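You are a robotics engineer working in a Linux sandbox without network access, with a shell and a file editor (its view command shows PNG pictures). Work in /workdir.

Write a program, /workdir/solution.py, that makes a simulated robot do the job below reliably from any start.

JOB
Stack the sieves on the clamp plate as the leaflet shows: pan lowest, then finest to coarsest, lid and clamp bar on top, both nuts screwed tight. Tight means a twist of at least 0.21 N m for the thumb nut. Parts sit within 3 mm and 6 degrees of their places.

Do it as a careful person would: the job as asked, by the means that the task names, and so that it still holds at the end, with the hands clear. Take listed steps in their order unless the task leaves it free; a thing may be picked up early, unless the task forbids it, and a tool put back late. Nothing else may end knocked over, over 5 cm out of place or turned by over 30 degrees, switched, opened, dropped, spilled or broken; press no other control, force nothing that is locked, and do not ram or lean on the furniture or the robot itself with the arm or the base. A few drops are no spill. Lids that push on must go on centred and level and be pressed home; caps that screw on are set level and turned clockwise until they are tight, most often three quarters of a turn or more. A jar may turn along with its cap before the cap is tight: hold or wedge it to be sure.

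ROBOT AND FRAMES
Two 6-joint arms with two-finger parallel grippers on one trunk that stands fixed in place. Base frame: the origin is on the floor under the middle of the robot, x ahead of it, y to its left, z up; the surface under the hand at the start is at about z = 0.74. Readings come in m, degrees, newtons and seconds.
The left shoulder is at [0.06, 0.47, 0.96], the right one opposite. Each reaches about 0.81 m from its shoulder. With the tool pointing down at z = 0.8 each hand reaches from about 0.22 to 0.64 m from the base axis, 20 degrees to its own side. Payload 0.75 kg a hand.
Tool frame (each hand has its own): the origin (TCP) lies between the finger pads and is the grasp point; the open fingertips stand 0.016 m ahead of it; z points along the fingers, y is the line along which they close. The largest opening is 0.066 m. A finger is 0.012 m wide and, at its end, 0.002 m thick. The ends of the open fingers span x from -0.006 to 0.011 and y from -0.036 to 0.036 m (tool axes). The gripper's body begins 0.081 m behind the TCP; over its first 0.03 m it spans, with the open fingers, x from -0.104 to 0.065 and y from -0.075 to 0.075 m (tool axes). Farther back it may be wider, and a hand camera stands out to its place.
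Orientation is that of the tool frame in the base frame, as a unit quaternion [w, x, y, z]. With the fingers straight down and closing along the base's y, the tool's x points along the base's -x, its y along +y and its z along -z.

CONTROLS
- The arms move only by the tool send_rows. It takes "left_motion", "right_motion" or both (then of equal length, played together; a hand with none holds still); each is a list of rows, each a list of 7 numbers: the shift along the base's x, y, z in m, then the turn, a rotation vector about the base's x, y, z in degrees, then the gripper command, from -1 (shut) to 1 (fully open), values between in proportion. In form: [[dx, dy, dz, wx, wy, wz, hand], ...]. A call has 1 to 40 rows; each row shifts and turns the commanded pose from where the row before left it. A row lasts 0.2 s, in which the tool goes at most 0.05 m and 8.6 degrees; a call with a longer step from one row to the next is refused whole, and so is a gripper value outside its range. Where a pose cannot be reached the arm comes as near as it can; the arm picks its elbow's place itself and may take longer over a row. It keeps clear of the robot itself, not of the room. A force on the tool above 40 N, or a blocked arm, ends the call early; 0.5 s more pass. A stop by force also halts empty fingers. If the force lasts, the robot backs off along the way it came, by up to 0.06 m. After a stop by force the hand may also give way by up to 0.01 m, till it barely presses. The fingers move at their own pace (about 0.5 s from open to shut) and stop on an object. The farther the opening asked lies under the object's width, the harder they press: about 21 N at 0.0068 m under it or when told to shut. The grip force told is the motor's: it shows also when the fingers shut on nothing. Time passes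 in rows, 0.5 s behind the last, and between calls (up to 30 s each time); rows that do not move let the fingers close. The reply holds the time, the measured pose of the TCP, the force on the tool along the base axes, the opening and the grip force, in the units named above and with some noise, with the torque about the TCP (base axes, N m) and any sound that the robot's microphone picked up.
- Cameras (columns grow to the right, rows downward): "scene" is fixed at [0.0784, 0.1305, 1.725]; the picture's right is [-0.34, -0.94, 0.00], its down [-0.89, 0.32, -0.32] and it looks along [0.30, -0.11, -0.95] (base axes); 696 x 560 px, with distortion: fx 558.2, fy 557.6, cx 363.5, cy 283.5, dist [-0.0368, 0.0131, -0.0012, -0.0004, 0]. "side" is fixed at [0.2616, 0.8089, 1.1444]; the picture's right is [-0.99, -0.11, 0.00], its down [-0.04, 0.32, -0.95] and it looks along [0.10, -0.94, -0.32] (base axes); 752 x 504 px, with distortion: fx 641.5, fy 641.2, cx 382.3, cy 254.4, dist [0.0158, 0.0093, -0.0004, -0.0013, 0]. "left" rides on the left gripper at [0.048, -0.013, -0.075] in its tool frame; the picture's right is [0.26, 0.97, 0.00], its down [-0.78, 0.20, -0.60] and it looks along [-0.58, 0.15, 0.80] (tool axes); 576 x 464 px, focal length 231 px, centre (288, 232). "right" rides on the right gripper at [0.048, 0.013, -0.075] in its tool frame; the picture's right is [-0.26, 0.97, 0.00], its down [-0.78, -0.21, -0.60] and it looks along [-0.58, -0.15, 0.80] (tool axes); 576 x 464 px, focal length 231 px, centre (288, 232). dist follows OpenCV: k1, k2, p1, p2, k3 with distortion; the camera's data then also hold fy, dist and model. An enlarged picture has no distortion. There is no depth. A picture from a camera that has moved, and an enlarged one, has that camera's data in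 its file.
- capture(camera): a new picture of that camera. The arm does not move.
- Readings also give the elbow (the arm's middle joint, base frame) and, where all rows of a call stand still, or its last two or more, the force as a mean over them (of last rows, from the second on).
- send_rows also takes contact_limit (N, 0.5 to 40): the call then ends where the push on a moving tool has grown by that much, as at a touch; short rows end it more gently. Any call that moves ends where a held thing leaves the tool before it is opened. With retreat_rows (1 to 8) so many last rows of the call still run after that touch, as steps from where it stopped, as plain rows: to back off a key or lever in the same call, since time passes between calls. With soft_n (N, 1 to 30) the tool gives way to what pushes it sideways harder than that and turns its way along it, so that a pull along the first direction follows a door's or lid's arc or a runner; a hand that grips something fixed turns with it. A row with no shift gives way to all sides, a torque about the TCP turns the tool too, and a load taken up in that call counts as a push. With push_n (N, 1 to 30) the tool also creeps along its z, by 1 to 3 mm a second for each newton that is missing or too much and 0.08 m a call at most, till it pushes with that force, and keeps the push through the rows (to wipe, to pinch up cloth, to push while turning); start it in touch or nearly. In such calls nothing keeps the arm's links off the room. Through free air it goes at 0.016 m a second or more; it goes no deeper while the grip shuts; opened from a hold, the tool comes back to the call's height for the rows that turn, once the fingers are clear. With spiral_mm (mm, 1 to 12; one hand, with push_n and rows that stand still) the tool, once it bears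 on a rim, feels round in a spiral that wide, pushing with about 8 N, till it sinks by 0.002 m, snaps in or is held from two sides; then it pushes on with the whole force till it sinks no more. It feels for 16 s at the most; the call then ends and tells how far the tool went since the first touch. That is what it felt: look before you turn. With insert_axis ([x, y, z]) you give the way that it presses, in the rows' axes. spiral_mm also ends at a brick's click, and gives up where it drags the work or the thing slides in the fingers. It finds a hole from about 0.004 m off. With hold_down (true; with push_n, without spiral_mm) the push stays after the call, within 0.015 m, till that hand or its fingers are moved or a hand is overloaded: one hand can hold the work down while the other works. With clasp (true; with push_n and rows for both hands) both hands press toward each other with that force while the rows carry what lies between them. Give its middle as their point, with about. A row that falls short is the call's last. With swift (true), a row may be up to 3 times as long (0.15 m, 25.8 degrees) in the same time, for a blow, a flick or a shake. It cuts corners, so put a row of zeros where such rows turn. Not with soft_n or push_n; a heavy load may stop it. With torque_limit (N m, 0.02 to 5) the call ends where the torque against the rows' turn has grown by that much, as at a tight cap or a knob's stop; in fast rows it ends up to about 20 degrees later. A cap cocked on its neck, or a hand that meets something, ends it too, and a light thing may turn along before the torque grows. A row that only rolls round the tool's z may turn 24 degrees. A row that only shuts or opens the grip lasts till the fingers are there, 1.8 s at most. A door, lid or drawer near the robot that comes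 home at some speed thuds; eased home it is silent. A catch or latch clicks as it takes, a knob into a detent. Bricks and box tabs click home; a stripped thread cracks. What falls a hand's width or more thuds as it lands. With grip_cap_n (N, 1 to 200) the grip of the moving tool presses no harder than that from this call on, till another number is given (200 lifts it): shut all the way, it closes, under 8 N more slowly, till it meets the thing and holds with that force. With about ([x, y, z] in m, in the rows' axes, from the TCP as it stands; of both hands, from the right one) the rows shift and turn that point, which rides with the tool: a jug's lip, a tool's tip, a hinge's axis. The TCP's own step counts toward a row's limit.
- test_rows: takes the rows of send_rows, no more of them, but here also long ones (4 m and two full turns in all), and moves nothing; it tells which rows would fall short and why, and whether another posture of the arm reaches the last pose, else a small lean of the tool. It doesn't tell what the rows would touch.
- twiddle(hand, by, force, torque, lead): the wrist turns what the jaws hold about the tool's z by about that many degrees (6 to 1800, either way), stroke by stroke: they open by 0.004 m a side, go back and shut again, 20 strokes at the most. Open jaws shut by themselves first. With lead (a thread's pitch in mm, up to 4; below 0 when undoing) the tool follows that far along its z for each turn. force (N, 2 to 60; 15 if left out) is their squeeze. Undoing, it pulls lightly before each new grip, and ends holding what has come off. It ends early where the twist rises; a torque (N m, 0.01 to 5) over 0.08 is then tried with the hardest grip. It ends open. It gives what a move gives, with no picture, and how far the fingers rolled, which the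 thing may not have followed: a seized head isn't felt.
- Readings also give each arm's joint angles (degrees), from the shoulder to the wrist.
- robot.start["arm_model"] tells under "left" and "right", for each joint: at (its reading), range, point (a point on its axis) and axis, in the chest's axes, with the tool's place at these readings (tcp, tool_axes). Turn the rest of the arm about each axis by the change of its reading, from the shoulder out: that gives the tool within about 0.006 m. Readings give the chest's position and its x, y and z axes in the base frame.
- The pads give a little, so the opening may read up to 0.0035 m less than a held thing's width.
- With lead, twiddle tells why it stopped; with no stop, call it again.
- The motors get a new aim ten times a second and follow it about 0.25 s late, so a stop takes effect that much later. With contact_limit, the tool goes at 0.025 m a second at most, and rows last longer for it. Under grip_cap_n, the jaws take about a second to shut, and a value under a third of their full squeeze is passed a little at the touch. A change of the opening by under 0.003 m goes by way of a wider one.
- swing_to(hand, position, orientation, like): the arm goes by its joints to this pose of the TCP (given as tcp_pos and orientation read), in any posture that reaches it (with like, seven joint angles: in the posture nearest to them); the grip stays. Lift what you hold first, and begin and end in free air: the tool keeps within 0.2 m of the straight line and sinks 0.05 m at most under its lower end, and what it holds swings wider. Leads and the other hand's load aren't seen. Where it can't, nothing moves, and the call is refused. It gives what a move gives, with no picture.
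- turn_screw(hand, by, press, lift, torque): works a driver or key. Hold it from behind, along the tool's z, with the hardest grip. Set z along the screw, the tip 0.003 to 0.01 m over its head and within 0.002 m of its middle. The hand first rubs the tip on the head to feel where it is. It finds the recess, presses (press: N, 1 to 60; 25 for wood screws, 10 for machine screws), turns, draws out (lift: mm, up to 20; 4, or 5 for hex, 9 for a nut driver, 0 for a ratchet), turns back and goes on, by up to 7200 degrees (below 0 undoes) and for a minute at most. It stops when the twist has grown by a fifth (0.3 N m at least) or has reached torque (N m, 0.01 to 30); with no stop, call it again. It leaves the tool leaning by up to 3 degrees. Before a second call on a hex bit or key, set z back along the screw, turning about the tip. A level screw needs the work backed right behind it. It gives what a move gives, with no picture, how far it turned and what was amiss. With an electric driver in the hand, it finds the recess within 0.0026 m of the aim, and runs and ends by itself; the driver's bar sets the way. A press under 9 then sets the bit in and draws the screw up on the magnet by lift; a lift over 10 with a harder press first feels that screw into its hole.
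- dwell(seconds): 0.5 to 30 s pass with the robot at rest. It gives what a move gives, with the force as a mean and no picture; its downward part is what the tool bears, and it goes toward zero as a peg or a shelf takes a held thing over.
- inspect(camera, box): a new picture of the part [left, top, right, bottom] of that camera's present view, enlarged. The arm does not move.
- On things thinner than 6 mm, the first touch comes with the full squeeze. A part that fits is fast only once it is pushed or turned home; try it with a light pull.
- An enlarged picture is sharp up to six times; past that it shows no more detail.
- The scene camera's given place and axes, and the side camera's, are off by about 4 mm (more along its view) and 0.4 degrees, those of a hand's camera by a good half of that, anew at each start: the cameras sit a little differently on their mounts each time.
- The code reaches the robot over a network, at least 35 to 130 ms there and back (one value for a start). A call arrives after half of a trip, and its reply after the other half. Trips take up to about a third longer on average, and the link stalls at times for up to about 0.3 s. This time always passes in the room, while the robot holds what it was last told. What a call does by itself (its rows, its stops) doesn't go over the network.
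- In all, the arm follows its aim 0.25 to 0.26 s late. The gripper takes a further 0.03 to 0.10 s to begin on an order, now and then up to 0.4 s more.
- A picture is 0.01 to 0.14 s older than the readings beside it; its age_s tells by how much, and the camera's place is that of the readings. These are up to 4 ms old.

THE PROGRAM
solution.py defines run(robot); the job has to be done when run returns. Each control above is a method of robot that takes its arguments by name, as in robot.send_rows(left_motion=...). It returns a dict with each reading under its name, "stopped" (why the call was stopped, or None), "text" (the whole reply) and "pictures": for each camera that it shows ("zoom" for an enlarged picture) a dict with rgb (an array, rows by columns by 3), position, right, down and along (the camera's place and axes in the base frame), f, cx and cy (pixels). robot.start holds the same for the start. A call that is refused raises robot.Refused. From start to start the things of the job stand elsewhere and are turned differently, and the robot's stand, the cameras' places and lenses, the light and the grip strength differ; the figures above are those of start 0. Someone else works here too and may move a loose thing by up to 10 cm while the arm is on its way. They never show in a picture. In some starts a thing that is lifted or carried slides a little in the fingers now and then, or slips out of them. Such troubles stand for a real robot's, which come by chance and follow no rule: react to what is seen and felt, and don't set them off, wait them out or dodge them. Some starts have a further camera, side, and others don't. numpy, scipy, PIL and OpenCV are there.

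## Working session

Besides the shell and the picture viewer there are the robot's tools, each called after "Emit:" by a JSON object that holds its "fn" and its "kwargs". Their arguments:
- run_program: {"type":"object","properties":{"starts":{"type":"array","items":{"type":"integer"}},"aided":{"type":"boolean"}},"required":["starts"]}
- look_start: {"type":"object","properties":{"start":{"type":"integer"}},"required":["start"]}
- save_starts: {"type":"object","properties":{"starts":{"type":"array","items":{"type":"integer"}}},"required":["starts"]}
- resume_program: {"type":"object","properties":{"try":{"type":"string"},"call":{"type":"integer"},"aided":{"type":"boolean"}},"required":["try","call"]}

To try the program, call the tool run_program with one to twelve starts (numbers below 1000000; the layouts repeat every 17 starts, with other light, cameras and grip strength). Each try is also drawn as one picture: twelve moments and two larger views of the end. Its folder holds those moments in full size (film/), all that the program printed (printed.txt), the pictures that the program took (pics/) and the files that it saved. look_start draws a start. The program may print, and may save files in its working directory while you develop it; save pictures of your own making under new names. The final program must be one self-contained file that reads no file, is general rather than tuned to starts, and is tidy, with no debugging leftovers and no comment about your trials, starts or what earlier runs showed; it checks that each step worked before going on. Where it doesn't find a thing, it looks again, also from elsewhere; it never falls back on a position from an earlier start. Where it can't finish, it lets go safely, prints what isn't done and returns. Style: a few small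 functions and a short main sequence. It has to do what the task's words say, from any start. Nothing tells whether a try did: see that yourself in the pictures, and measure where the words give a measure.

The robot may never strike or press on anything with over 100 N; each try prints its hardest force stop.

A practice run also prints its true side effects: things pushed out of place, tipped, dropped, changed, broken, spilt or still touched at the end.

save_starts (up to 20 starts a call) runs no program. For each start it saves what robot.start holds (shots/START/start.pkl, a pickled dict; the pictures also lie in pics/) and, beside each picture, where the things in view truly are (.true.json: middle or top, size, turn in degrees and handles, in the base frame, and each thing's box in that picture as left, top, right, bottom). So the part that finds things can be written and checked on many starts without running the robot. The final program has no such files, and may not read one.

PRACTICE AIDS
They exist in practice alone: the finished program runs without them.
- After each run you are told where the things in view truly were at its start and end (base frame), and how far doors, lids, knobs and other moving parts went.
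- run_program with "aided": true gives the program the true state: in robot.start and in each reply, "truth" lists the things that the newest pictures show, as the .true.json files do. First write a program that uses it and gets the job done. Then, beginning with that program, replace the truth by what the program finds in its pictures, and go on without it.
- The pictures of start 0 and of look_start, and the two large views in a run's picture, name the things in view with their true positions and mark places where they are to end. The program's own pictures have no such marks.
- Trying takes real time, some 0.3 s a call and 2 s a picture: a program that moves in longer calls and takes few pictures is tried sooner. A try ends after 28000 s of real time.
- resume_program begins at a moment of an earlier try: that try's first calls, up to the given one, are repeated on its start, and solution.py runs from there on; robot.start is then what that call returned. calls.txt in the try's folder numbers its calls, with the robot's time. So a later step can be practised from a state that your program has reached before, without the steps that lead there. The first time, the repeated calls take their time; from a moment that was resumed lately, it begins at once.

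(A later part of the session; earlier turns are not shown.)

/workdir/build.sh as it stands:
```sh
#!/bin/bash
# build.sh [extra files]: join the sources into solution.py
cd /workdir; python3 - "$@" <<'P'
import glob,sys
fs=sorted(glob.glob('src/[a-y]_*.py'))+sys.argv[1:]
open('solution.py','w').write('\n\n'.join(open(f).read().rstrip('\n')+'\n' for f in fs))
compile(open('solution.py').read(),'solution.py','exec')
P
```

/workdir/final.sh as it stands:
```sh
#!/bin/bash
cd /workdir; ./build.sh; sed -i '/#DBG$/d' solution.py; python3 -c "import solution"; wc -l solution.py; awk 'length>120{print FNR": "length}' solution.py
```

Emit:
{"fn": "run_program", "kwargs": {"starts": [207,216,227,208,221,224,212,213], "aided": true}}

```text
start 207: the program ran to its end; ended at 2103 s after 1009 calls; force stops 0; side effects: none; picture: runs/050_start207/film.png
truly, at the start (base frame, m): sieve pan middle [0.507, 0.222, 0.766], turned 80.0 degrees; finest sieve middle [0.514, -0.271, 0.766], turned -48.0 degrees; fine sieve middle [0.578, -0.146, 0.766], turned -75.0 degrees; medium sieve middle [0.395, 0.293, 0.766], turned -54.0 degrees; coarse sieve middle [0.369, -0.317, 0.764], turned -174.0 degrees; coarsest sieve middle [0.626, 0.146, 0.766], turned 25.0 degrees; sieve lid middle [0.623, 0.3, 0.764], turned 108.0 degrees; clamp bar middle [0.412, 0.005, 0.763], turned -90.0 degrees; thumb nut middle [0.35, -0.11, 0.75], turned 174.0 degrees; thumb nut middle [0.345, 0.002, 0.748], turned 96.0 degrees; sieve clamp plate middle [0.537, 0.005, 0.851], turned -90.0 degrees; sieve kit board middle [0.507, 0.005, 0.749], turned -90.0 degrees
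truly, at the end (base frame, m): sieve pan middle [0.546, 0.0, 0.785], turned -173.0 degrees; finest sieve middle [0.546, 0.0, 0.811], turned 51.0 degrees; fine sieve middle [0.547, 0.0, 0.836], turned -49.0 degrees; medium sieve middle [0.547, 0.001, 0.862], turned 34.0 degrees; coarse sieve middle [0.547, 0.001, 0.888], turned -18.0 degrees; coarsest sieve middle [0.547, 0.0, 0.914], turned 25.0 degrees; sieve lid middle [0.547, 0.0, 0.938], turned 108.0 degrees; clamp bar middle [0.546, 0.0, 0.938], turned -84.0 degrees; thumb nut middle [0.551, -0.053, 0.95], turned -67.0 degrees; thumb nut middle [0.54, 0.054, 0.95], turned 71.0 degrees
lid at the end [1.4 -0.5 -0.0]

start 216: the program ran to its end; ended at 1913 s after 949 calls; force stops 0; side effects: none; picture: runs/050_start216/film.png
truly, at the start (base frame, m): sieve pan middle [0.343, -0.004, 0.763], turned 141.0 degrees; finest sieve middle [0.543, -0.423, 0.766], turned 101.0 degrees; fine sieve middle [0.343, -0.373, 0.763], turned -14.0 degrees; medium sieve middle [0.409, 0.134, 0.766], turned -100.0 degrees; coarse sieve middle [0.632, -0.289, 0.766], turned -174.0 degrees; coarsest sieve middle [0.584, 0.042, 0.766], turned 106.0 degrees; sieve lid middle [0.581, 0.146, 0.764], turned 171.0 degrees; clamp bar middle [0.412, -0.145, 0.763], turned -90.0 degrees; thumb nut middle [0.325, -0.208, 0.748], turned -76.0 degrees; thumb nut middle [0.457, -0.481, 0.748], turned 164.0 degrees; sieve kit board middle [0.507, -0.145, 0.749], turned -90.0 degrees; sieve clamp plate middle [0.537, -0.145, 0.851], turned -90.0 degrees
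truly, at the end (base frame, m): sieve pan middle [0.538, -0.144, 0.785], turned -30.0 degrees; finest sieve middle [0.538, -0.144, 0.811], turned -27.0 degrees; fine sieve middle [0.538, -0.145, 0.837], turned 42.0 degrees; medium sieve middle [0.537, -0.146, 0.862], turned 175.0 degrees; coarse sieve middle [0.537, -0.146, 0.888], turned -163.0 degrees; coarsest sieve middle [0.537, -0.145, 0.914], turned 50.0 degrees; sieve lid middle [0.537, -0.145, 0.938], turned 134.0 degrees; clamp bar middle [0.538, -0.144, 0.938], turned -89.0 degrees; thumb nut middle [0.536, -0.09, 0.95], turned 9.0 degrees; thumb nut middle [0.538, -0.198, 0.95], turned 139.0 degrees
lid at the end [-0.0 -1.4 -0.0]

start 227: the program ran to its end; ended at 2111 s after 1066 calls; force stops 0; side effects: none; picture: runs/050_start227/film.png
truly, at the start (base frame, m): sieve pan middle [0.377, 0.098, 0.766], turned 137.0 degrees; finest sieve middle [0.572, -0.386, 0.761], turned -127.0 degrees; fine sieve middle [0.393, -0.233, 0.766], turned 42.0 degrees; medium sieve middle [0.365, 0.28, 0.763], turned 163.0 degrees; coarse sieve middle [0.526, -0.231, 0.766], turned 92.0 degrees; coarsest sieve middle [0.552, 0.126, 0.766], turned -73.0 degrees; sieve lid middle [0.499, 0.239, 0.764], turned -178.0 degrees; clamp bar middle [0.412, -0.045, 0.763], turned -90.0 degrees; thumb nut middle [0.431, -0.324, 0.758], turned 31.0 degrees; thumb nut middle [0.365, -0.35, 0.758], turned 22.0 degrees; sieve clamp plate middle [0.537, -0.045, 0.851], turned -90.0 degrees; sieve kit board middle [0.507, -0.045, 0.749], turned -90.0 degrees
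truly, at the end (base frame, m): sieve pan middle [0.54, -0.045, 0.785], turned 130.0 degrees; finest sieve middle [0.54, -0.044, 0.811], turned -20.0 degrees; fine sieve middle [0.54, -0.044, 0.837], turned -62.0 degrees; medium sieve middle [0.54, -0.044, 0.862], turned 54.0 degrees; coarse sieve middle [0.54, -0.044, 0.888], turned 138.0 degrees; coarsest sieve middle [0.54, -0.045, 0.914], turned -43.0 degrees; sieve lid middle [0.54, -0.045, 0.938], turned -110.0 degrees; clamp bar middle [0.54, -0.045, 0.938], turned -89.0 degrees; thumb nut middle [0.539, 0.009, 0.95], turned -36.0 degrees; thumb nut middle [0.54, -0.099, 0.95], turned -141.0 degrees
Setback: the clamp bar doesn't sit properly
lid at the end [1.2 0.0 -0.0]

start 208: the program ran to its end; ended at 2124 s after 1091 calls; force stops 0; side effects: none; picture: runs/050_start208/film.png
truly, at the start (base frame, m): sieve pan middle [0.422, 0.145, 0.766], turned -90.0 degrees; finest sieve middle [0.537, -0.245, 0.766], turned -90.0 degrees; fine sieve middle [0.354, -0.271, 0.765], turned 36.0 degrees; medium sieve middle [0.335, 0.269, 0.762], turned -151.0 degrees; coarse sieve middle [0.621, -0.14, 0.766], turned -105.0 degrees; coarsest sieve middle [0.557, 0.184, 0.766], turned -175.0 degrees; sieve lid middle [0.596, 0.312, 0.764], turned 97.0 degrees; clamp bar middle [0.412, 0.005, 0.763], turned -90.0 degrees; thumb nut middle [0.494, -0.334, 0.748], turned 12.0 degrees; thumb nut middle [0.332, -0.112, 0.748], turned -178.0 degrees; sieve clamp plate middle [0.537, 0.005, 0.851], turned -90.0 degrees; sieve kit board middle [0.507, 0.005, 0.749], turned -90.0 degrees
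truly, at the end (base frame, m): sieve pan middle [0.538, 0.005, 0.785], turned -167.0 degrees; finest sieve middle [0.539, 0.006, 0.811], turned 1.0 degrees; fine sieve middle [0.539, 0.006, 0.836], turned -23.0 degrees; medium sieve middle [0.539, 0.005, 0.862], turned -109.0 degrees; coarse sieve middle [0.539, 0.005, 0.888], turned -92.0 degrees; coarsest sieve middle [0.539, 0.005, 0.914], turned 142.0 degrees; sieve lid middle [0.538, 0.005, 0.938], turned 36.0 degrees; clamp bar middle [0.539, 0.006, 0.938], turned -90.0 degrees; thumb nut middle [0.539, -0.049, 0.95], turned 141.0 degrees; thumb nut middle [0.538, 0.059, 0.95], turned -168.0 degrees
Setback: the finest sieve isn't where it was
Setback: the clamp bar doesn't sit properly
lid at the end [-0.2 -0.3 -0.0]

start 221: the program ran to its end; ended at 1810 s after 919 calls; force stops 0; side effects: none; picture: runs/050_start221/film.png
truly, at the start (base frame, m): sieve pan middle [0.299, 0.137, 0.764], turned 143.0 degrees; finest sieve middle [0.464, -0.305, 0.766], turned 178.0 degrees; fine sieve middle [0.372, -0.185, 0.766], turned -90.0 degrees; medium sieve middle [0.389, 0.273, 0.765], turned -144.0 degrees; coarse sieve middle [0.558, -0.238, 0.766], turned -85.0 degrees; coarsest sieve middle [0.489, 0.137, 0.766], turned -165.0 degrees; sieve lid middle [0.525, 0.257, 0.764], turned -17.0 degrees; clamp bar middle [0.362, -0.045, 0.763], turned -90.0 degrees; thumb nut middle [0.28, -0.287, 0.748], turned -66.0 degrees; thumb nut middle [0.269, -0.231, 0.748], turned 54.0 degrees; sieve clamp plate middle [0.487, -0.045, 0.851], turned -90.0 degrees; sieve kit board middle [0.457, -0.045, 0.749], turned -90.0 degrees; sieve leaflet middle [0.735, 0.001, 0.873], turned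 -95.0 degrees
truly, at the end (base frame, m): sieve pan middle [0.488, -0.045, 0.785], turned 46.0 degrees; finest sieve middle [0.488, -0.045, 0.811], turned 25.0 degrees; fine sieve middle [0.489, -0.044, 0.837], turned 135.0 degrees; medium sieve middle [0.489, -0.044, 0.862], turned 90.0 degrees; coarse sieve middle [0.489, -0.044, 0.888], turned -65.0 degrees; coarsest sieve middle [0.489, -0.044, 0.914], turned 149.0 degrees; sieve lid middle [0.489, -0.044, 0.938], turned -142.0 degrees; clamp bar middle [0.488, -0.045, 0.938], turned -89.0 degrees; thumb nut middle [0.488, -0.098, 0.95], turned 103.0 degrees; thumb nut middle [0.487, 0.01, 0.95], turned -23.0 degrees
lid at the end [1.2 -0.3 -0.0]

start 224: the program ran to its end; ended at 2018 s after 998 calls; force stops 0; side effects: none; picture: runs/050_start224/film.png
truly, at the start (base frame, m): sieve pan middle [0.507, 0.222, 0.766], turned 80.0 degrees; finest sieve middle [0.514, -0.271, 0.766], turned -48.0 degrees; fine sieve middle [0.578, -0.146, 0.766], turned -75.0 degrees; medium sieve middle [0.395, 0.293, 0.766], turned -54.0 degrees; coarse sieve middle [0.369, -0.317, 0.764], turned -174.0 degrees; coarsest sieve middle [0.626, 0.146, 0.766], turned 25.0 degrees; sieve lid middle [0.623, 0.3, 0.764], turned 108.0 degrees; clamp bar middle [0.412, 0.005, 0.763], turned -90.0 degrees; thumb nut middle [0.35, -0.11, 0.75], turned 174.0 degrees; thumb nut middle [0.345, 0.002, 0.748], turned 96.0 degrees; sieve clamp plate middle [0.537, 0.005, 0.851], turned -90.0 degrees; sieve kit board middle [0.507, 0.005, 0.749], turned -90.0 degrees
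truly, at the end (base frame, m): sieve pan middle [0.539, 0.004, 0.785], turned -178.0 degrees; finest sieve middle [0.54, 0.004, 0.811], turned 52.0 degrees; fine sieve middle [0.539, 0.004, 0.836], turned -53.0 degrees; medium sieve middle [0.539, 0.004, 0.862], turned -168.0 degrees; coarse sieve middle [0.539, 0.003, 0.888], turned -19.0 degrees; coarsest sieve middle [0.539, 0.003, 0.914], turned 8.0 degrees; sieve lid middle [0.539, 0.004, 0.938], turned 104.0 degrees; clamp bar middle [0.539, 0.004, 0.938], turned -90.0 degrees; thumb nut middle [0.539, -0.05, 0.95], turned -89.0 degrees; thumb nut middle [0.538, 0.058, 0.95], turned 73.0 degrees
lid at the end [0.8 -0.6 -0.0]

start 212: the program ran to its end; ended at 2170 s after 1133 calls; force stops 0; side effects: none; picture: runs/050_start212/film.png
truly, at the start (base frame, m): sieve pan middle [0.375, 0.146, 0.766], turned 142.0 degrees; finest sieve middle [0.555, -0.335, 0.762], turned -147.0 degrees; fine sieve middle [0.346, -0.269, 0.763], turned -7.0 degrees; medium sieve middle [0.417, 0.269, 0.766], turned 83.0 degrees; coarse sieve middle [0.367, -0.157, 0.766], turned -26.0 degrees; coarsest sieve middle [0.558, 0.199, 0.766], turned -179.0 degrees; sieve lid middle [0.542, 0.31, 0.764], turned -124.0 degrees; clamp bar middle [0.412, 0.005, 0.763], turned -90.0 degrees; thumb nut middle [0.608, -0.245, 0.758], turned -111.0 degrees; thumb nut middle [0.539, -0.134, 0.758], turned 135.0 degrees; sieve kit board middle [0.507, 0.005, 0.749], turned -90.0 degrees; sieve clamp plate middle [0.537, 0.005, 0.851], turned -90.0 degrees
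truly, at the end (base frame, m): sieve pan middle [0.538, 0.004, 0.785], turned 88.0 degrees; finest sieve middle [0.538, 0.005, 0.811], turned -33.0 degrees; fine sieve middle [0.538, 0.005, 0.836], turned -17.0 degrees; medium sieve middle [0.538, 0.005, 0.862], turned -36.0 degrees; coarse sieve middle [0.538, 0.004, 0.888], turned 81.0 degrees; coarsest sieve middle [0.538, 0.004, 0.914], turned 139.0 degrees; sieve lid middle [0.539, 0.004, 0.938], turned 119.0 degrees; clamp bar middle [0.54, 0.004, 0.938], turned -90.0 degrees; thumb nut middle [0.539, -0.05, 0.95], turned 116.0 degrees; thumb nut middle [0.539, 0.058, 0.95], turned 88.0 degrees
lid at the end [0.2 0.1 -0.0]

start 213: the program ran to its end; ended at 2005 s after 995 calls; force stops 0; side effects: none; picture: runs/050_start213/film.png
truly, at the start (base frame, m): sieve pan middle [0.403, 0.1, 0.766], turned -18.0 degrees; finest sieve middle [0.496, -0.386, 0.761], turned -43.0 degrees; fine sieve middle [0.366, -0.345, 0.766], turned -16.0 degrees; medium sieve middle [0.333, 0.225, 0.766], turned -18.0 degrees; coarse sieve middle [0.451, -0.221, 0.766], turned -114.0 degrees; coarsest sieve middle [0.522, 0.112, 0.766], turned 142.0 degrees; sieve lid middle [0.516, 0.234, 0.764], turned 73.0 degrees; clamp bar middle [0.362, -0.045, 0.763], turned -90.0 degrees; thumb nut middle [0.303, -0.075, 0.753], turned 114.0 degrees; thumb nut middle [0.572, -0.268, 0.758], turned 91.0 degrees; sieve clamp plate middle [0.487, -0.045, 0.851], turned -90.0 degrees; sieve kit board middle [0.457, -0.045, 0.749], turned -90.0 degrees; sieve leaflet middle [0.763, -0.157, 0.873], turned -83.0 degrees
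truly, at the end (base frame, m): sieve pan middle [0.489, -0.044, 0.785], turned -71.0 degrees; finest sieve middle [0.489, -0.044, 0.811], turned 87.0 degrees; fine sieve middle [0.489, -0.044, 0.836], turned -165.0 degrees; medium sieve middle [0.488, -0.045, 0.862], turned 75.0 degrees; coarse sieve middle [0.488, -0.045, 0.888], turned -96.0 degrees; coarsest sieve middle [0.488, -0.045, 0.914], turned 159.0 degrees; sieve lid middle [0.488, -0.045, 0.938], turned 144.0 degrees; clamp bar middle [0.49, -0.045, 0.938], turned -89.0 degrees; thumb nut middle [0.49, -0.099, 0.95], turned -160.0 degrees; thumb nut middle [0.488, 0.009, 0.95], turned 91.0 degrees
lid at the end [-0.7 -0.5 -0.0]
```

```bash
cd /workdir; for r in runs/050*; do echo == $r; grep -E "STACK|at knob|drawn|TROUBLE" $r/log.txt | cut -c1-330; done
```

```text
== runs/050_start207
147 STACK snug [3.9 -1.5] ['[1.0 -0.0]', '[1.0 -0.0]', '[2.0 -0.0]', '[2.0 -1.0]', '[3.0 -1.0]', '[3.0 -1.0]', '[4.0 -2.0]', '[1.0 -0.0]'] [[0.546, -0.052, 0.95], [0.538, 0.056, 0.952]]
158 STACK eased [3.2 -1.1] ['[0.5 -1.0]', '[0.5 -0.0]', '[1.5 -1.0]', '[1.5 -1.0]', '[2.5 -1.0]', '[2.5 -1.0]', '[3.5 -1.0]', '[0.5 -0.0]'] [[0.546, -0.052, 0.951], [0.539, 0.056, 0.952]]
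161 at knob left 45 -46 [-0.1 0.2 0.4 -0.0 -0.1 -0.2] off [3.2 -1.1 -0.0]
161 drawn [-4.0 0.7 0.6 0.3 0.1 -0.2] 0.017
173 STACK snug again [1.0 -1.1] ['[0.0 -0.5]', '[1.0 -0.5]', '[1.0 -0.5]', '[1.0 0.5]', '[1.0 -0.5]', '[1.0 -0.5]', '[1.0 -0.5]', '[1.0 -0.5]'] [[0.549, -0.053, 0.95], [0.539, 0.054, 0.952]]
209 STACK end [1.4 -0.5] ['[0.5 -0.5]', '[0.5 -0.5]', '[1.5 -0.5]', '[1.5 0.5]', '[1.5 0.5]', '[1.5 -0.5]', '[1.5 -0.5]', '[0.5 -0.5]'] [[0.551, -0.053, 0.95], [0.54, 0.054, 0.95]]
== runs/050_start208
51 TROUBLE the finest sieve isn't where it was attempt>put_on>place>fetch>pick>look_at
132 TROUBLE the clamp bar doesn't sit properly attempt>put_on>place
194 STACK snug [1.3 -1.3] ['[-0.5 1.0]', '[0.5 1.0]', '[0.5 1.0]', '[1.5 1.0]', '[1.5 1.0]', '[1.5 0.0]', '[1.5 -1.0]', '[0.5 0.0]'] [[0.538, -0.049, 0.95], [0.537, 0.059, 0.952]]
204 STACK eased [1.0 -0.6] ['[0.0 0.0]', '[0.0 1.0]', '[0.0 1.0]', '[1.0 1.0]', '[1.0 1.0]', '[1.0 0.0]', '[1.0 0.0]', '[0.0 1.0]'] [[0.538, -0.049, 0.951], [0.538, 0.059, 0.952]]
208 at knob left 40 -45 [-0.5 0.2 0.5 -0.2 -0.0 -0.0] off [1.0 -0.6 -0.0]
208 drawn [-1.7 1.0 0.5 -0.0 0.1 0.4] 0.0167
220 STACK snug again [-1.0 -1.4] ['[-0.5 0.0]', '[-0.5 1.0]', '[-0.5 1.0]', '[0.5 0.0]', '[-0.5 0.0]', '[-0.5 -1.0]', '[-1.5 -1.0]', '[-0.5 0.0]'] [[0.539, -0.049, 0.95], [0.538, 0.059, 0.952]]
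243 STACK end [-0.2 -0.3] ['[-0.5 0.0]', '[0.5 1.0]', '[0.5 1.0]', '[0.5 0.0]', '[0.5 0.0]', '[0.5 0.0]', '[-0.5 0.0]', '[0.5 1.0]'] [[0.539, -0.049, 0.95], [0.538, 0.059, 0.95]]
== runs/050_start212
160 STACK snug [-1.3 0.2] ['[-0.5 0.0]', '[-0.5 0.0]', '[-0.5 0.0]', '[-1.5 0.0]', '[-1.5 0.0]', '[-1.5 0.0]', '[-1.5 0.0]', '[1.5 -1.0]'] [[0.538, -0.049, 0.95], [0.537, 0.059, 0.951]]
171 STACK eased [-1.7 1.3] ['[0.0 0.0]', '[-1.0 1.0]', '[-1.0 1.0]', '[-1.0 1.0]', '[-2.0 1.0]', '[-2.0 2.0]', '[-1.0 2.0]', '[1.0 1.0]'] [[0.538, -0.05, 0.951], [0.538, 0.058, 0.951]]
174 at knob right 45 50 [-0.4 -0.0 -0.9 0.1 -0.3 0.2] off [-1.6 1.3 -0.0]
174 drawn [1.2 -2.0 -0.3 -0.3 0.3 -0.4] 0.0168
188 STACK snug again [-0.1 -1.0] ['[0.0 0.0]', '[-1.0 0.0]', '[-1.0 0.0]', '[-1.0 0.0]', '[-1.0 0.0]', '[0.0 -1.0]', '[0.0 -1.0]', '[1.0 -1.0]'] [[0.538, -0.05, 0.95], [0.538, 0.058, 0.951]]
218 STACK end [0.2 0.1] ['[-1.0 0.0]', '[-1.0 1.0]', '[-1.0 1.0]', '[-1.0 1.0]', '[-1.0 0.0]', '[-1.0 0.0]', '[0.0 0.0]', '[1.0 0.0]'] [[0.539, -0.05, 0.95], [0.539, 0.058, 0.95]]
== runs/050_start213
139 STACK snug [2.2 0.9] ['[-0.5 0.0]', '[-0.5 0.0]', '[-0.5 0.0]', '[0.5 0.0]', '[0.5 1.0]', '[1.5 1.0]', '[1.5 0.0]', '[0.5 -1.0]'] [[0.488, -0.098, 0.95], [0.487, 0.01, 0.951]]
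146 STACK eased [1.9 2.0] ['[0.0 0.0]', '[0.0 1.0]', '[0.0 1.0]', '[0.0 1.0]', '[1.0 2.0]', '[1.0 2.0]', '[2.0 2.0]', '[0.0 1.0]'] [[0.489, -0.099, 0.951], [0.487, 0.009, 0.951]]
150 at knob right 30 46 [-0.7 0.1 0.4 -0.0 -0.1 -0.0] off [1.9 1.9 -0.0]
150 drawn [-3.7 -2.8 0.5 -0.2 0.1 -0.2] 0.0168
164 STACK snug again [-1.0 -0.8] ['[-0.5 0.0]', '[-0.5 0.0]', '[-0.5 0.0]', '[-0.5 0.0]', '[-0.5 0.0]', '[-1.5 -1.0]', '[-1.5 -1.0]', '[0.5 -1.0]'] [[0.489, -0.099, 0.95], [0.488, 0.009, 0.951]]
187 STACK end [-0.7 -0.5] ['[0.0 1.0]', '[0.0 1.0]', '[0.0 1.0]', '[-1.0 0.0]', '[-1.0 0.0]', '[-1.0 0.0]', '[-1.0 0.0]', '[1.0 0.0]'] [[0.49, -0.099, 0.95], [0.488, 0.009, 0.95]]
== runs/050_start216
162 STACK snug [3.0 -1.8] ['[-0.5 0.0]', '[0.5 -1.0]', '[1.5 -1.0]', '[1.5 -1.0]', '[1.5 -1.0]', '[2.5 -2.0]', '[2.5 -2.0]', '[0.5 -1.0]'] [[0.537, -0.09, 0.952], [0.538, -0.198, 0.95]]
169 STACK eased [2.8 -0.4] ['[0.5 0.0]', '[0.5 -1.0]', '[1.5 -1.0]', '[1.5 -1.0]', '[2.5 -1.0]', '[2.5 -1.0]', '[3.5 -1.0]', '[0.5 1.0]'] [[0.537, -0.09, 0.952], [0.538, -0.198, 0.951]]
173 at knob right 20 31 [0.3 -0.3 -0.9 -0.1 -0.0 -0.2] off [2.8 -0.4 -0.0]
173 drawn [-3.5 0.1 0.0 -0.1 0.2 0.3] 0.0169
186 STACK snug again [-0.4 -2.4] ['[0.0 0.0]', '[0.0 0.0]', '[0.0 -1.0]', '[0.0 -1.0]', '[-1.0 -2.0]', '[-1.0 -2.0]', '[-1.0 -2.0]', '[1.0 0.0]'] [[0.537, -0.091, 0.952], [0.539, -0.199, 0.95]]
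210 STACK end [-0.0 -1.4] ['[1.0 0.0]', '[1.0 0.0]', '[1.0 -1.0]', '[0.0 -2.0]', '[0.0 -2.0]', '[0.0 -1.0]', '[0.0 -1.0]', '[1.0 0.0]'] [[0.536, -0.09, 0.95], [0.538, -0.198, 0.95]]
== runs/050_start221
141 STACK snug [2.5 0.3] ['[0.0 0.0]', '[1.0 0.0]', '[1.0 0.0]', '[1.0 0.0]', '[2.0 0.0]', '[2.0 1.0]', '[2.0 1.0]', '[0.0 0.0]'] [[0.488, -0.098, 0.95], [0.486, 0.01, 0.951]]
148 STACK eased [1.8 1.0] ['[0.0 -1.0]', '[1.0 -1.0]', '[1.0 0.0]', '[1.0 0.0]', '[2.0 0.0]', '[2.0 1.0]', '[2.0 1.0]', '[0.0 0.0]'] [[0.488, -0.098, 0.951], [0.486, 0.01, 0.951]]
153 at knob right 30 46 [0.5 -0.6 -0.7 0.2 0.0 -0.3] off [1.8 1.0 -0.0]
153 drawn [-2.4 -1.2 0.2 -0.1 0.1 0.2] 0.0167
166 STACK snug again [0.7 -0.8] ['[1.0 -1.0]', '[1.0 -1.0]', '[1.0 -1.0]', '[1.0 -1.0]', '[1.0 -1.0]', '[1.0 -1.0]', '[1.0 -1.0]', '[0.0 -1.0]'] [[0.488, -0.098, 0.95], [0.486, 0.01, 0.951]]
190 STACK end [1.2 -0.3] ['[0.5 -1.0]', '[0.5 -1.0]', '[1.5 0.0]', '[1.5 0.0]', '[1.5 0.0]', '[1.5 0.0]', '[1.5 0.0]', '[0.5 -1.0]'] [[0.488, -0.098, 0.95], [0.487, 0.01, 0.95]]
== runs/050_start224
145 STACK snug [2.9 -0.0] ['[0.5 0.0]', '[1.5 0.0]', '[1.5 0.0]', '[1.5 0.0]', '[2.5 1.0]', '[2.5 1.0]', '[3.5 1.0]', '[1.5 -1.0]'] [[0.538, -0.05, 0.95], [0.537, 0.058, 0.952]]
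155 STACK eased [1.2 1.6] ['[0.5 0.0]', '[0.5 0.0]', '[1.5 0.0]', '[0.5 1.0]', '[1.5 1.0]', '[1.5 1.0]', '[1.5 2.0]', '[-1.5 1.0]'] [[0.539, -0.05, 0.951], [0.538, 0.058, 0.952]]
159 at knob right 45 46 [-0.5 -0.2 0.0 0.1 -0.1 -0.1] off [1.2 1.6 -0.0]
159 drawn [-2.0 -1.9 0.0 -0.1 0.1 0.2] 0.0168
173 STACK snug again [0.5 -1.5] ['[0.5 0.0]', '[0.5 0.0]', '[0.5 0.0]', '[0.5 -1.0]', '[-0.5 -1.0]', '[-0.5 -1.0]', '[0.5 -1.0]', '[0.5 -1.0]'] [[0.539, -0.05, 0.95], [0.538, 0.058, 0.952]]
199 STACK end [0.8 -0.6] ['[0.5 0.0]', '[1.5 0.0]', '[0.5 0.0]', '[0.5 0.0]', '[0.5 -1.0]', '[0.5 -1.0]', '[0.5 0.0]', '[0.5 0.0]'] [[0.539, -0.05, 0.95], [0.538, 0.058, 0.95]]
== runs/050_start227
89 TROUBLE the clamp bar doesn't sit properly attempt>put_on>place
156 STACK snug [2.5 0.9] ['[1.0 0.0]', '[1.0 1.0]', '[2.0 1.0]', '[2.0 1.0]', '[2.0 2.0]', '[2.0 2.0]', '[3.0 1.0]', '[1.0 -1.0]'] [[0.537, 0.009, 0.951], [0.539, -0.099, 0.95]]
166 STACK eased [2.3 2.4] ['[0.5 0.0]', '[0.5 1.0]', '[1.5 1.0]', '[1.5 1.0]', '[1.5 2.0]', '[1.5 2.0]', '[2.5 2.0]', '[0.5 0.0]'] [[0.538, 0.009, 0.951], [0.539, -0.099, 0.951]]
170 at knob right 40 46 [-0.2 0.3 0.1 0.1 0.0 -0.3] off [2.3 2.4 -0.0]
170 drawn [-3.5 -2.0 0.5 -0.2 0.2 -0.2] 0.0167
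182 STACK snug again [0.8 -0.6] ['[1.0 0.0]', '[1.0 0.0]', '[1.0 0.0]', '[1.0 0.0]', '[0.0 0.0]', '[1.0 0.0]', '[1.0 -1.0]', '[1.0 -1.0]'] [[0.538, 0.009, 0.951], [0.54, -0.099, 0.95]]
206 STACK end [1.2 0.0] ['[0.5 0.0]', '[0.5 1.0]', '[0.5 1.0]', '[0.5 1.0]', '[0.5 1.0]', '[0.5 0.0]', '[0.5 0.0]', '[0.5 0.0]'] [[0.539, 0.009, 0.95], [0.54, -0.099, 0.95]]
```

```bash
cd /workdir && for r in runs/050*; do echo == $r; awk '/STACK snug again/{f=1} f' $r/log.txt | grep -E "twist|stroke" | awk '{printf "%s ", ($2=="twist"? $3 : "| "$3)}'; echo; done; awk '/STACK snug again/{f=1} f' runs/050_start207/log.txt | cut -c1-220 | head -80
```

```text
== runs/050_start207
| left 0.22 0.22 0.22 0.22 0.22 0.22 0.22 0.22 0.22 0.22 0.28 0.28 0.28 0.28 0.34 0.34 0.34 0.34 | right 0.22 0.22 0.28 0.34 0.34 0.34 0.34 
== runs/050_start208
| left 0.22 0.22 0.22 0.22 0.22 0.22 0.22 0.22 0.22 0.28 0.34 0.34 | right 0.22 0.28 0.34 0.34 
== runs/050_start212
| left 0.22 0.22 0.22 0.22 0.22 0.22 0.22 0.22 0.28 0.28 0.28 0.34 | right 0.22 0.22 0.22 0.28 0.28 0.28 0.28 
== runs/050_start213
| left 0.22 0.22 0.22 0.22 0.22 0.22 0.22 0.28 0.28 0.34 | right 0.22 0.28 0.34 
== runs/050_start216
| right 0.22 0.22 0.22 0.22 0.22 0.22 0.22 0.22 0.22 0.28 0.34 0.34 | right 0.22 0.28 0.34 
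== runs/050_start221
| left 0.22 0.22 0.22 0.22 0.22 0.22 0.22 0.22 0.28 0.34 | right 0.22 0.28 0.34 0.34 
== runs/050_start224
| left 0.22 0.22 0.22 0.22 0.22 0.22 0.22 0.22 0.22 0.28 0.28 0.34 | right 0.22 0.28 0.34 
== runs/050_start227
| left 0.22 0.22 0.22 0.22 0.22 0.22 0.22 0.28 0.28 0.28 0.34 | right 0.22 0.28 0.34 0.34 
173 STACK snug again [1.0 -1.1] ['[0.0 -0.5]', '[1.0 -0.5]', '[1.0 -0.5]', '[1.0 0.5]', '[1.0 -0.5]', '[1.0 -0.5]', '[1.0 -0.5]', '[1.0 -0.5]'] [[0.549, -0.053, 0.95], [0.539, 0.054, 0.952]]
173 ##### state844.pkl tightening the left nut t= None 07:16:10
174 d255 locate 0.77 n309 [1.8 -1.3 0.0 -0.0 -0.3 1.2]
174 stand moved 4.086371552314629
174 stroke left 16 40.0
175 d256 locate 0.75 n203 [-1.0 0.3 0.3 -0.2 0.4 -0.0]
176 d257 locate 0.33 n326 [-0.9 0.3 0.3 -0.3 0.2 -0.0]
176 twist 0.22
176 d258 locate 0.82 n208 [0.1 -0.3 -0.4 0.1 -0.2 0.0]
177 d259 locate 0.35 n331 [0.1 -0.4 -0.4 -0.2 -0.3 0.0]
177 gap [-0.9 0.0 1.1] counted 1.1
177 twist 0.22
177 d260 locate 0.78 n206 [0.3 -0.3 -0.2 -0.0 -0.3 0.0]
178 d261 locate 0.33 n331 [0.3 -0.3 -0.2 -0.2 -0.3 0.0]
178 gap [-0.6 -0.3 0.9] counted 1.1
178 twist 0.22
178 d262 locate 0.81 n208 [-0.0 0.3 -0.1 0.1 0.3 -0.0]
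179 d263 locate 0.35 n333 [-0.0 0.2 -0.1 -0.1 0.3 -0.0]
179 gap [-0.6 0.0 0.8] counted 1.1
179 twist 0.22
179 d264 locate 0.77 n206 [0.2 -0.1 -0.3 -0.0 -0.4 0.0]
180 d265 locate 0.32 n331 [0.3 -0.2 -0.4 -0.2 -0.4 0.0]
180 gap [-0.4 -0.1 0.5] counted 1.1
180 twist 0.22
180 d266 locate 0.84 n209 [-0.3 0.3 0.0 0.1 0.4 -0.0]
181 d267 locate 0.39 n336 [-0.2 0.3 0.0 0.0 0.3 -0.0]
181 gap [-0.6 0.2 0.5] counted 1.1
181 twist 0.22
181 d268 locate 0.82 n208 [0.0 -0.2 -0.4 -0.1 -0.2 0.0]
182 d269 locate 0.35 n335 [0.0 -0.2 -0.4 -0.3 -0.3 0.0]
182 gap [-0.6 0.0 0.1] counted 1.1
182 twist 0.22
182 d270 locate 0.83 n208 [-0.5 0.4 0.2 0.2 0.3 -0.0]
183 d271 locate 0.36 n335 [-0.4 0.3 0.2 0.1 0.2 -0.0]
183 gap [-1.1 0.4 0.2] counted 1.1
183 twist 0.22
183 d272 locate 0.83 n208 [0.4 -0.1 -0.5 -0.1 -0.1 0.0]
184 d273 locate 0.36 n333 [0.4 -0.2 -0.5 -0.2 -0.2 0.0]
184 gap [-0.7 0.3 -0.3] counted 1.1
184 twist 0.22
184 d274 locate 0.81 n206 [0.0 -0.2 -0.1 -0.1 0.0 0.0]
185 d275 locate 0.34 n330 [0.1 -0.2 -0.1 -0.3 -0.1 0.0]
185 gap [-0.6 0.1 -0.3] counted 1.1
185 twist 0.22
185 TEXT 902 ['stopped in row 6 (left hand): the torque grew by the amount asked; the commanded pose is now the measured one']
185 HALT stopped in row 6 (left hand): the torque grew by the amount asked; the commanded pose is now the measured one [41.0, 32.0, 0.0, 70.7, 0.6, 37.4, 2.4] [-0.2, 1.0, -0.6]
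186 d276 locate 0.75 n208 [0.4 -0.1 -0.1 -0.2 -0.0 0.0]
186 d277 locate 0.31 n332 [0.2 0.2 0.1 0.2 -0.3 -0.0]
186 gap [-0.2 0.0 -0.4] counted 1.1
186 twist 0.28
186 d278 locate 0.83 n208 [-0.6 0.5 0.1 0.4 0.1 -0.0]
187 d279 locate 0.36 n335 [-0.6 0.5 0.2 0.4 0.1 -0.0]
187 gap [-0.8 0.5 -0.3] counted 1.1
187 twist 0.28
187 d280 locate 0.84 n208 [0.3 -0.1 0.1 -0.0 -0.3 -0.0]
188 d281 locate 0.39 n333 [0.3 -0.0 0.1 -0.1 -0.3 0.0]
188 gap [-0.4 0.4 -0.2] counted 1.1
188 twist 0.28
188 d282 locate 0.81 n208 [-0.6 0.1 0.1 0.1 0.4 0.0]
189 d283 locate 0.35 n335 [-0.6 0.1 0.2 -0.0 0.3 0.0]
189 gap [-1.1 0.5 -0.1] counted 1.1
189 twist 0.28
189 TEXT 922 ['stopped in row 7 (left hand): the torque grew by the amount asked; the commanded pose is now the measured one']
189 HALT stopped in row 7 (left hand): the torque grew by the amount asked; the commanded pose is now the measured one [41.3, 31.6, 0.0, 71.0, -1.0, 37.0, 4.4] [-0.4, 0.8, -0.1]
189 d284 locate 0.77 n206 [0.8 -0.5 0.1 -0.4 -0.0 0.0]
190 d285 locate 0.32 n330 [0.8 -0.5 0.1 -0.4 -0.2 0.0]
190 gap [-0.3 0.1 -0.0] counted 1.1
190 twist 0.34
190 d286 locate 0.82 n208 [-0.5 0.6 -0.2 0.4 -0.0 -0.0]
191 d287 locate 0.37 n334 [-0.5 0.6 -0.1 0.3 -0.1 -0.0]
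191 gap [-0.8 0.7 -0.2] counted 1.1
191 twist 0.34
191 d288 locate 0.81 n208 [-0.2 0.2 0.2 0.1 -0.1 -0.0]
192 d289 locate 0.36 n333 [-0.2 0.2 0.3 0.0 -0.1 -0.0]
192 gap [-1.0 0.8 0.1] counted 1.1
192 twist 0.34
192 d290 locate 0.81 n208 [0.4 -0.8 -0.2 -0.2 -0.2 0.0]
193 d291 locate 0.39 n333 [0.3 -0.7 -0.2 -0.3 -0.3 0.0]
193 gap [-0.7 0.1 -0.2] counted 1.1
193 twist 0.34
```

```bash
cd /workdir && ./final.sh; wc -l solution.py; cp solution.py final_v2.py; rm -rf src_v7; cp -r src src_v7; grep -n -E "DBG|log\(|peek|truth|open\(|pickle" solution.py | head
```

```text
1553 solution.py
1553 solution.py
```

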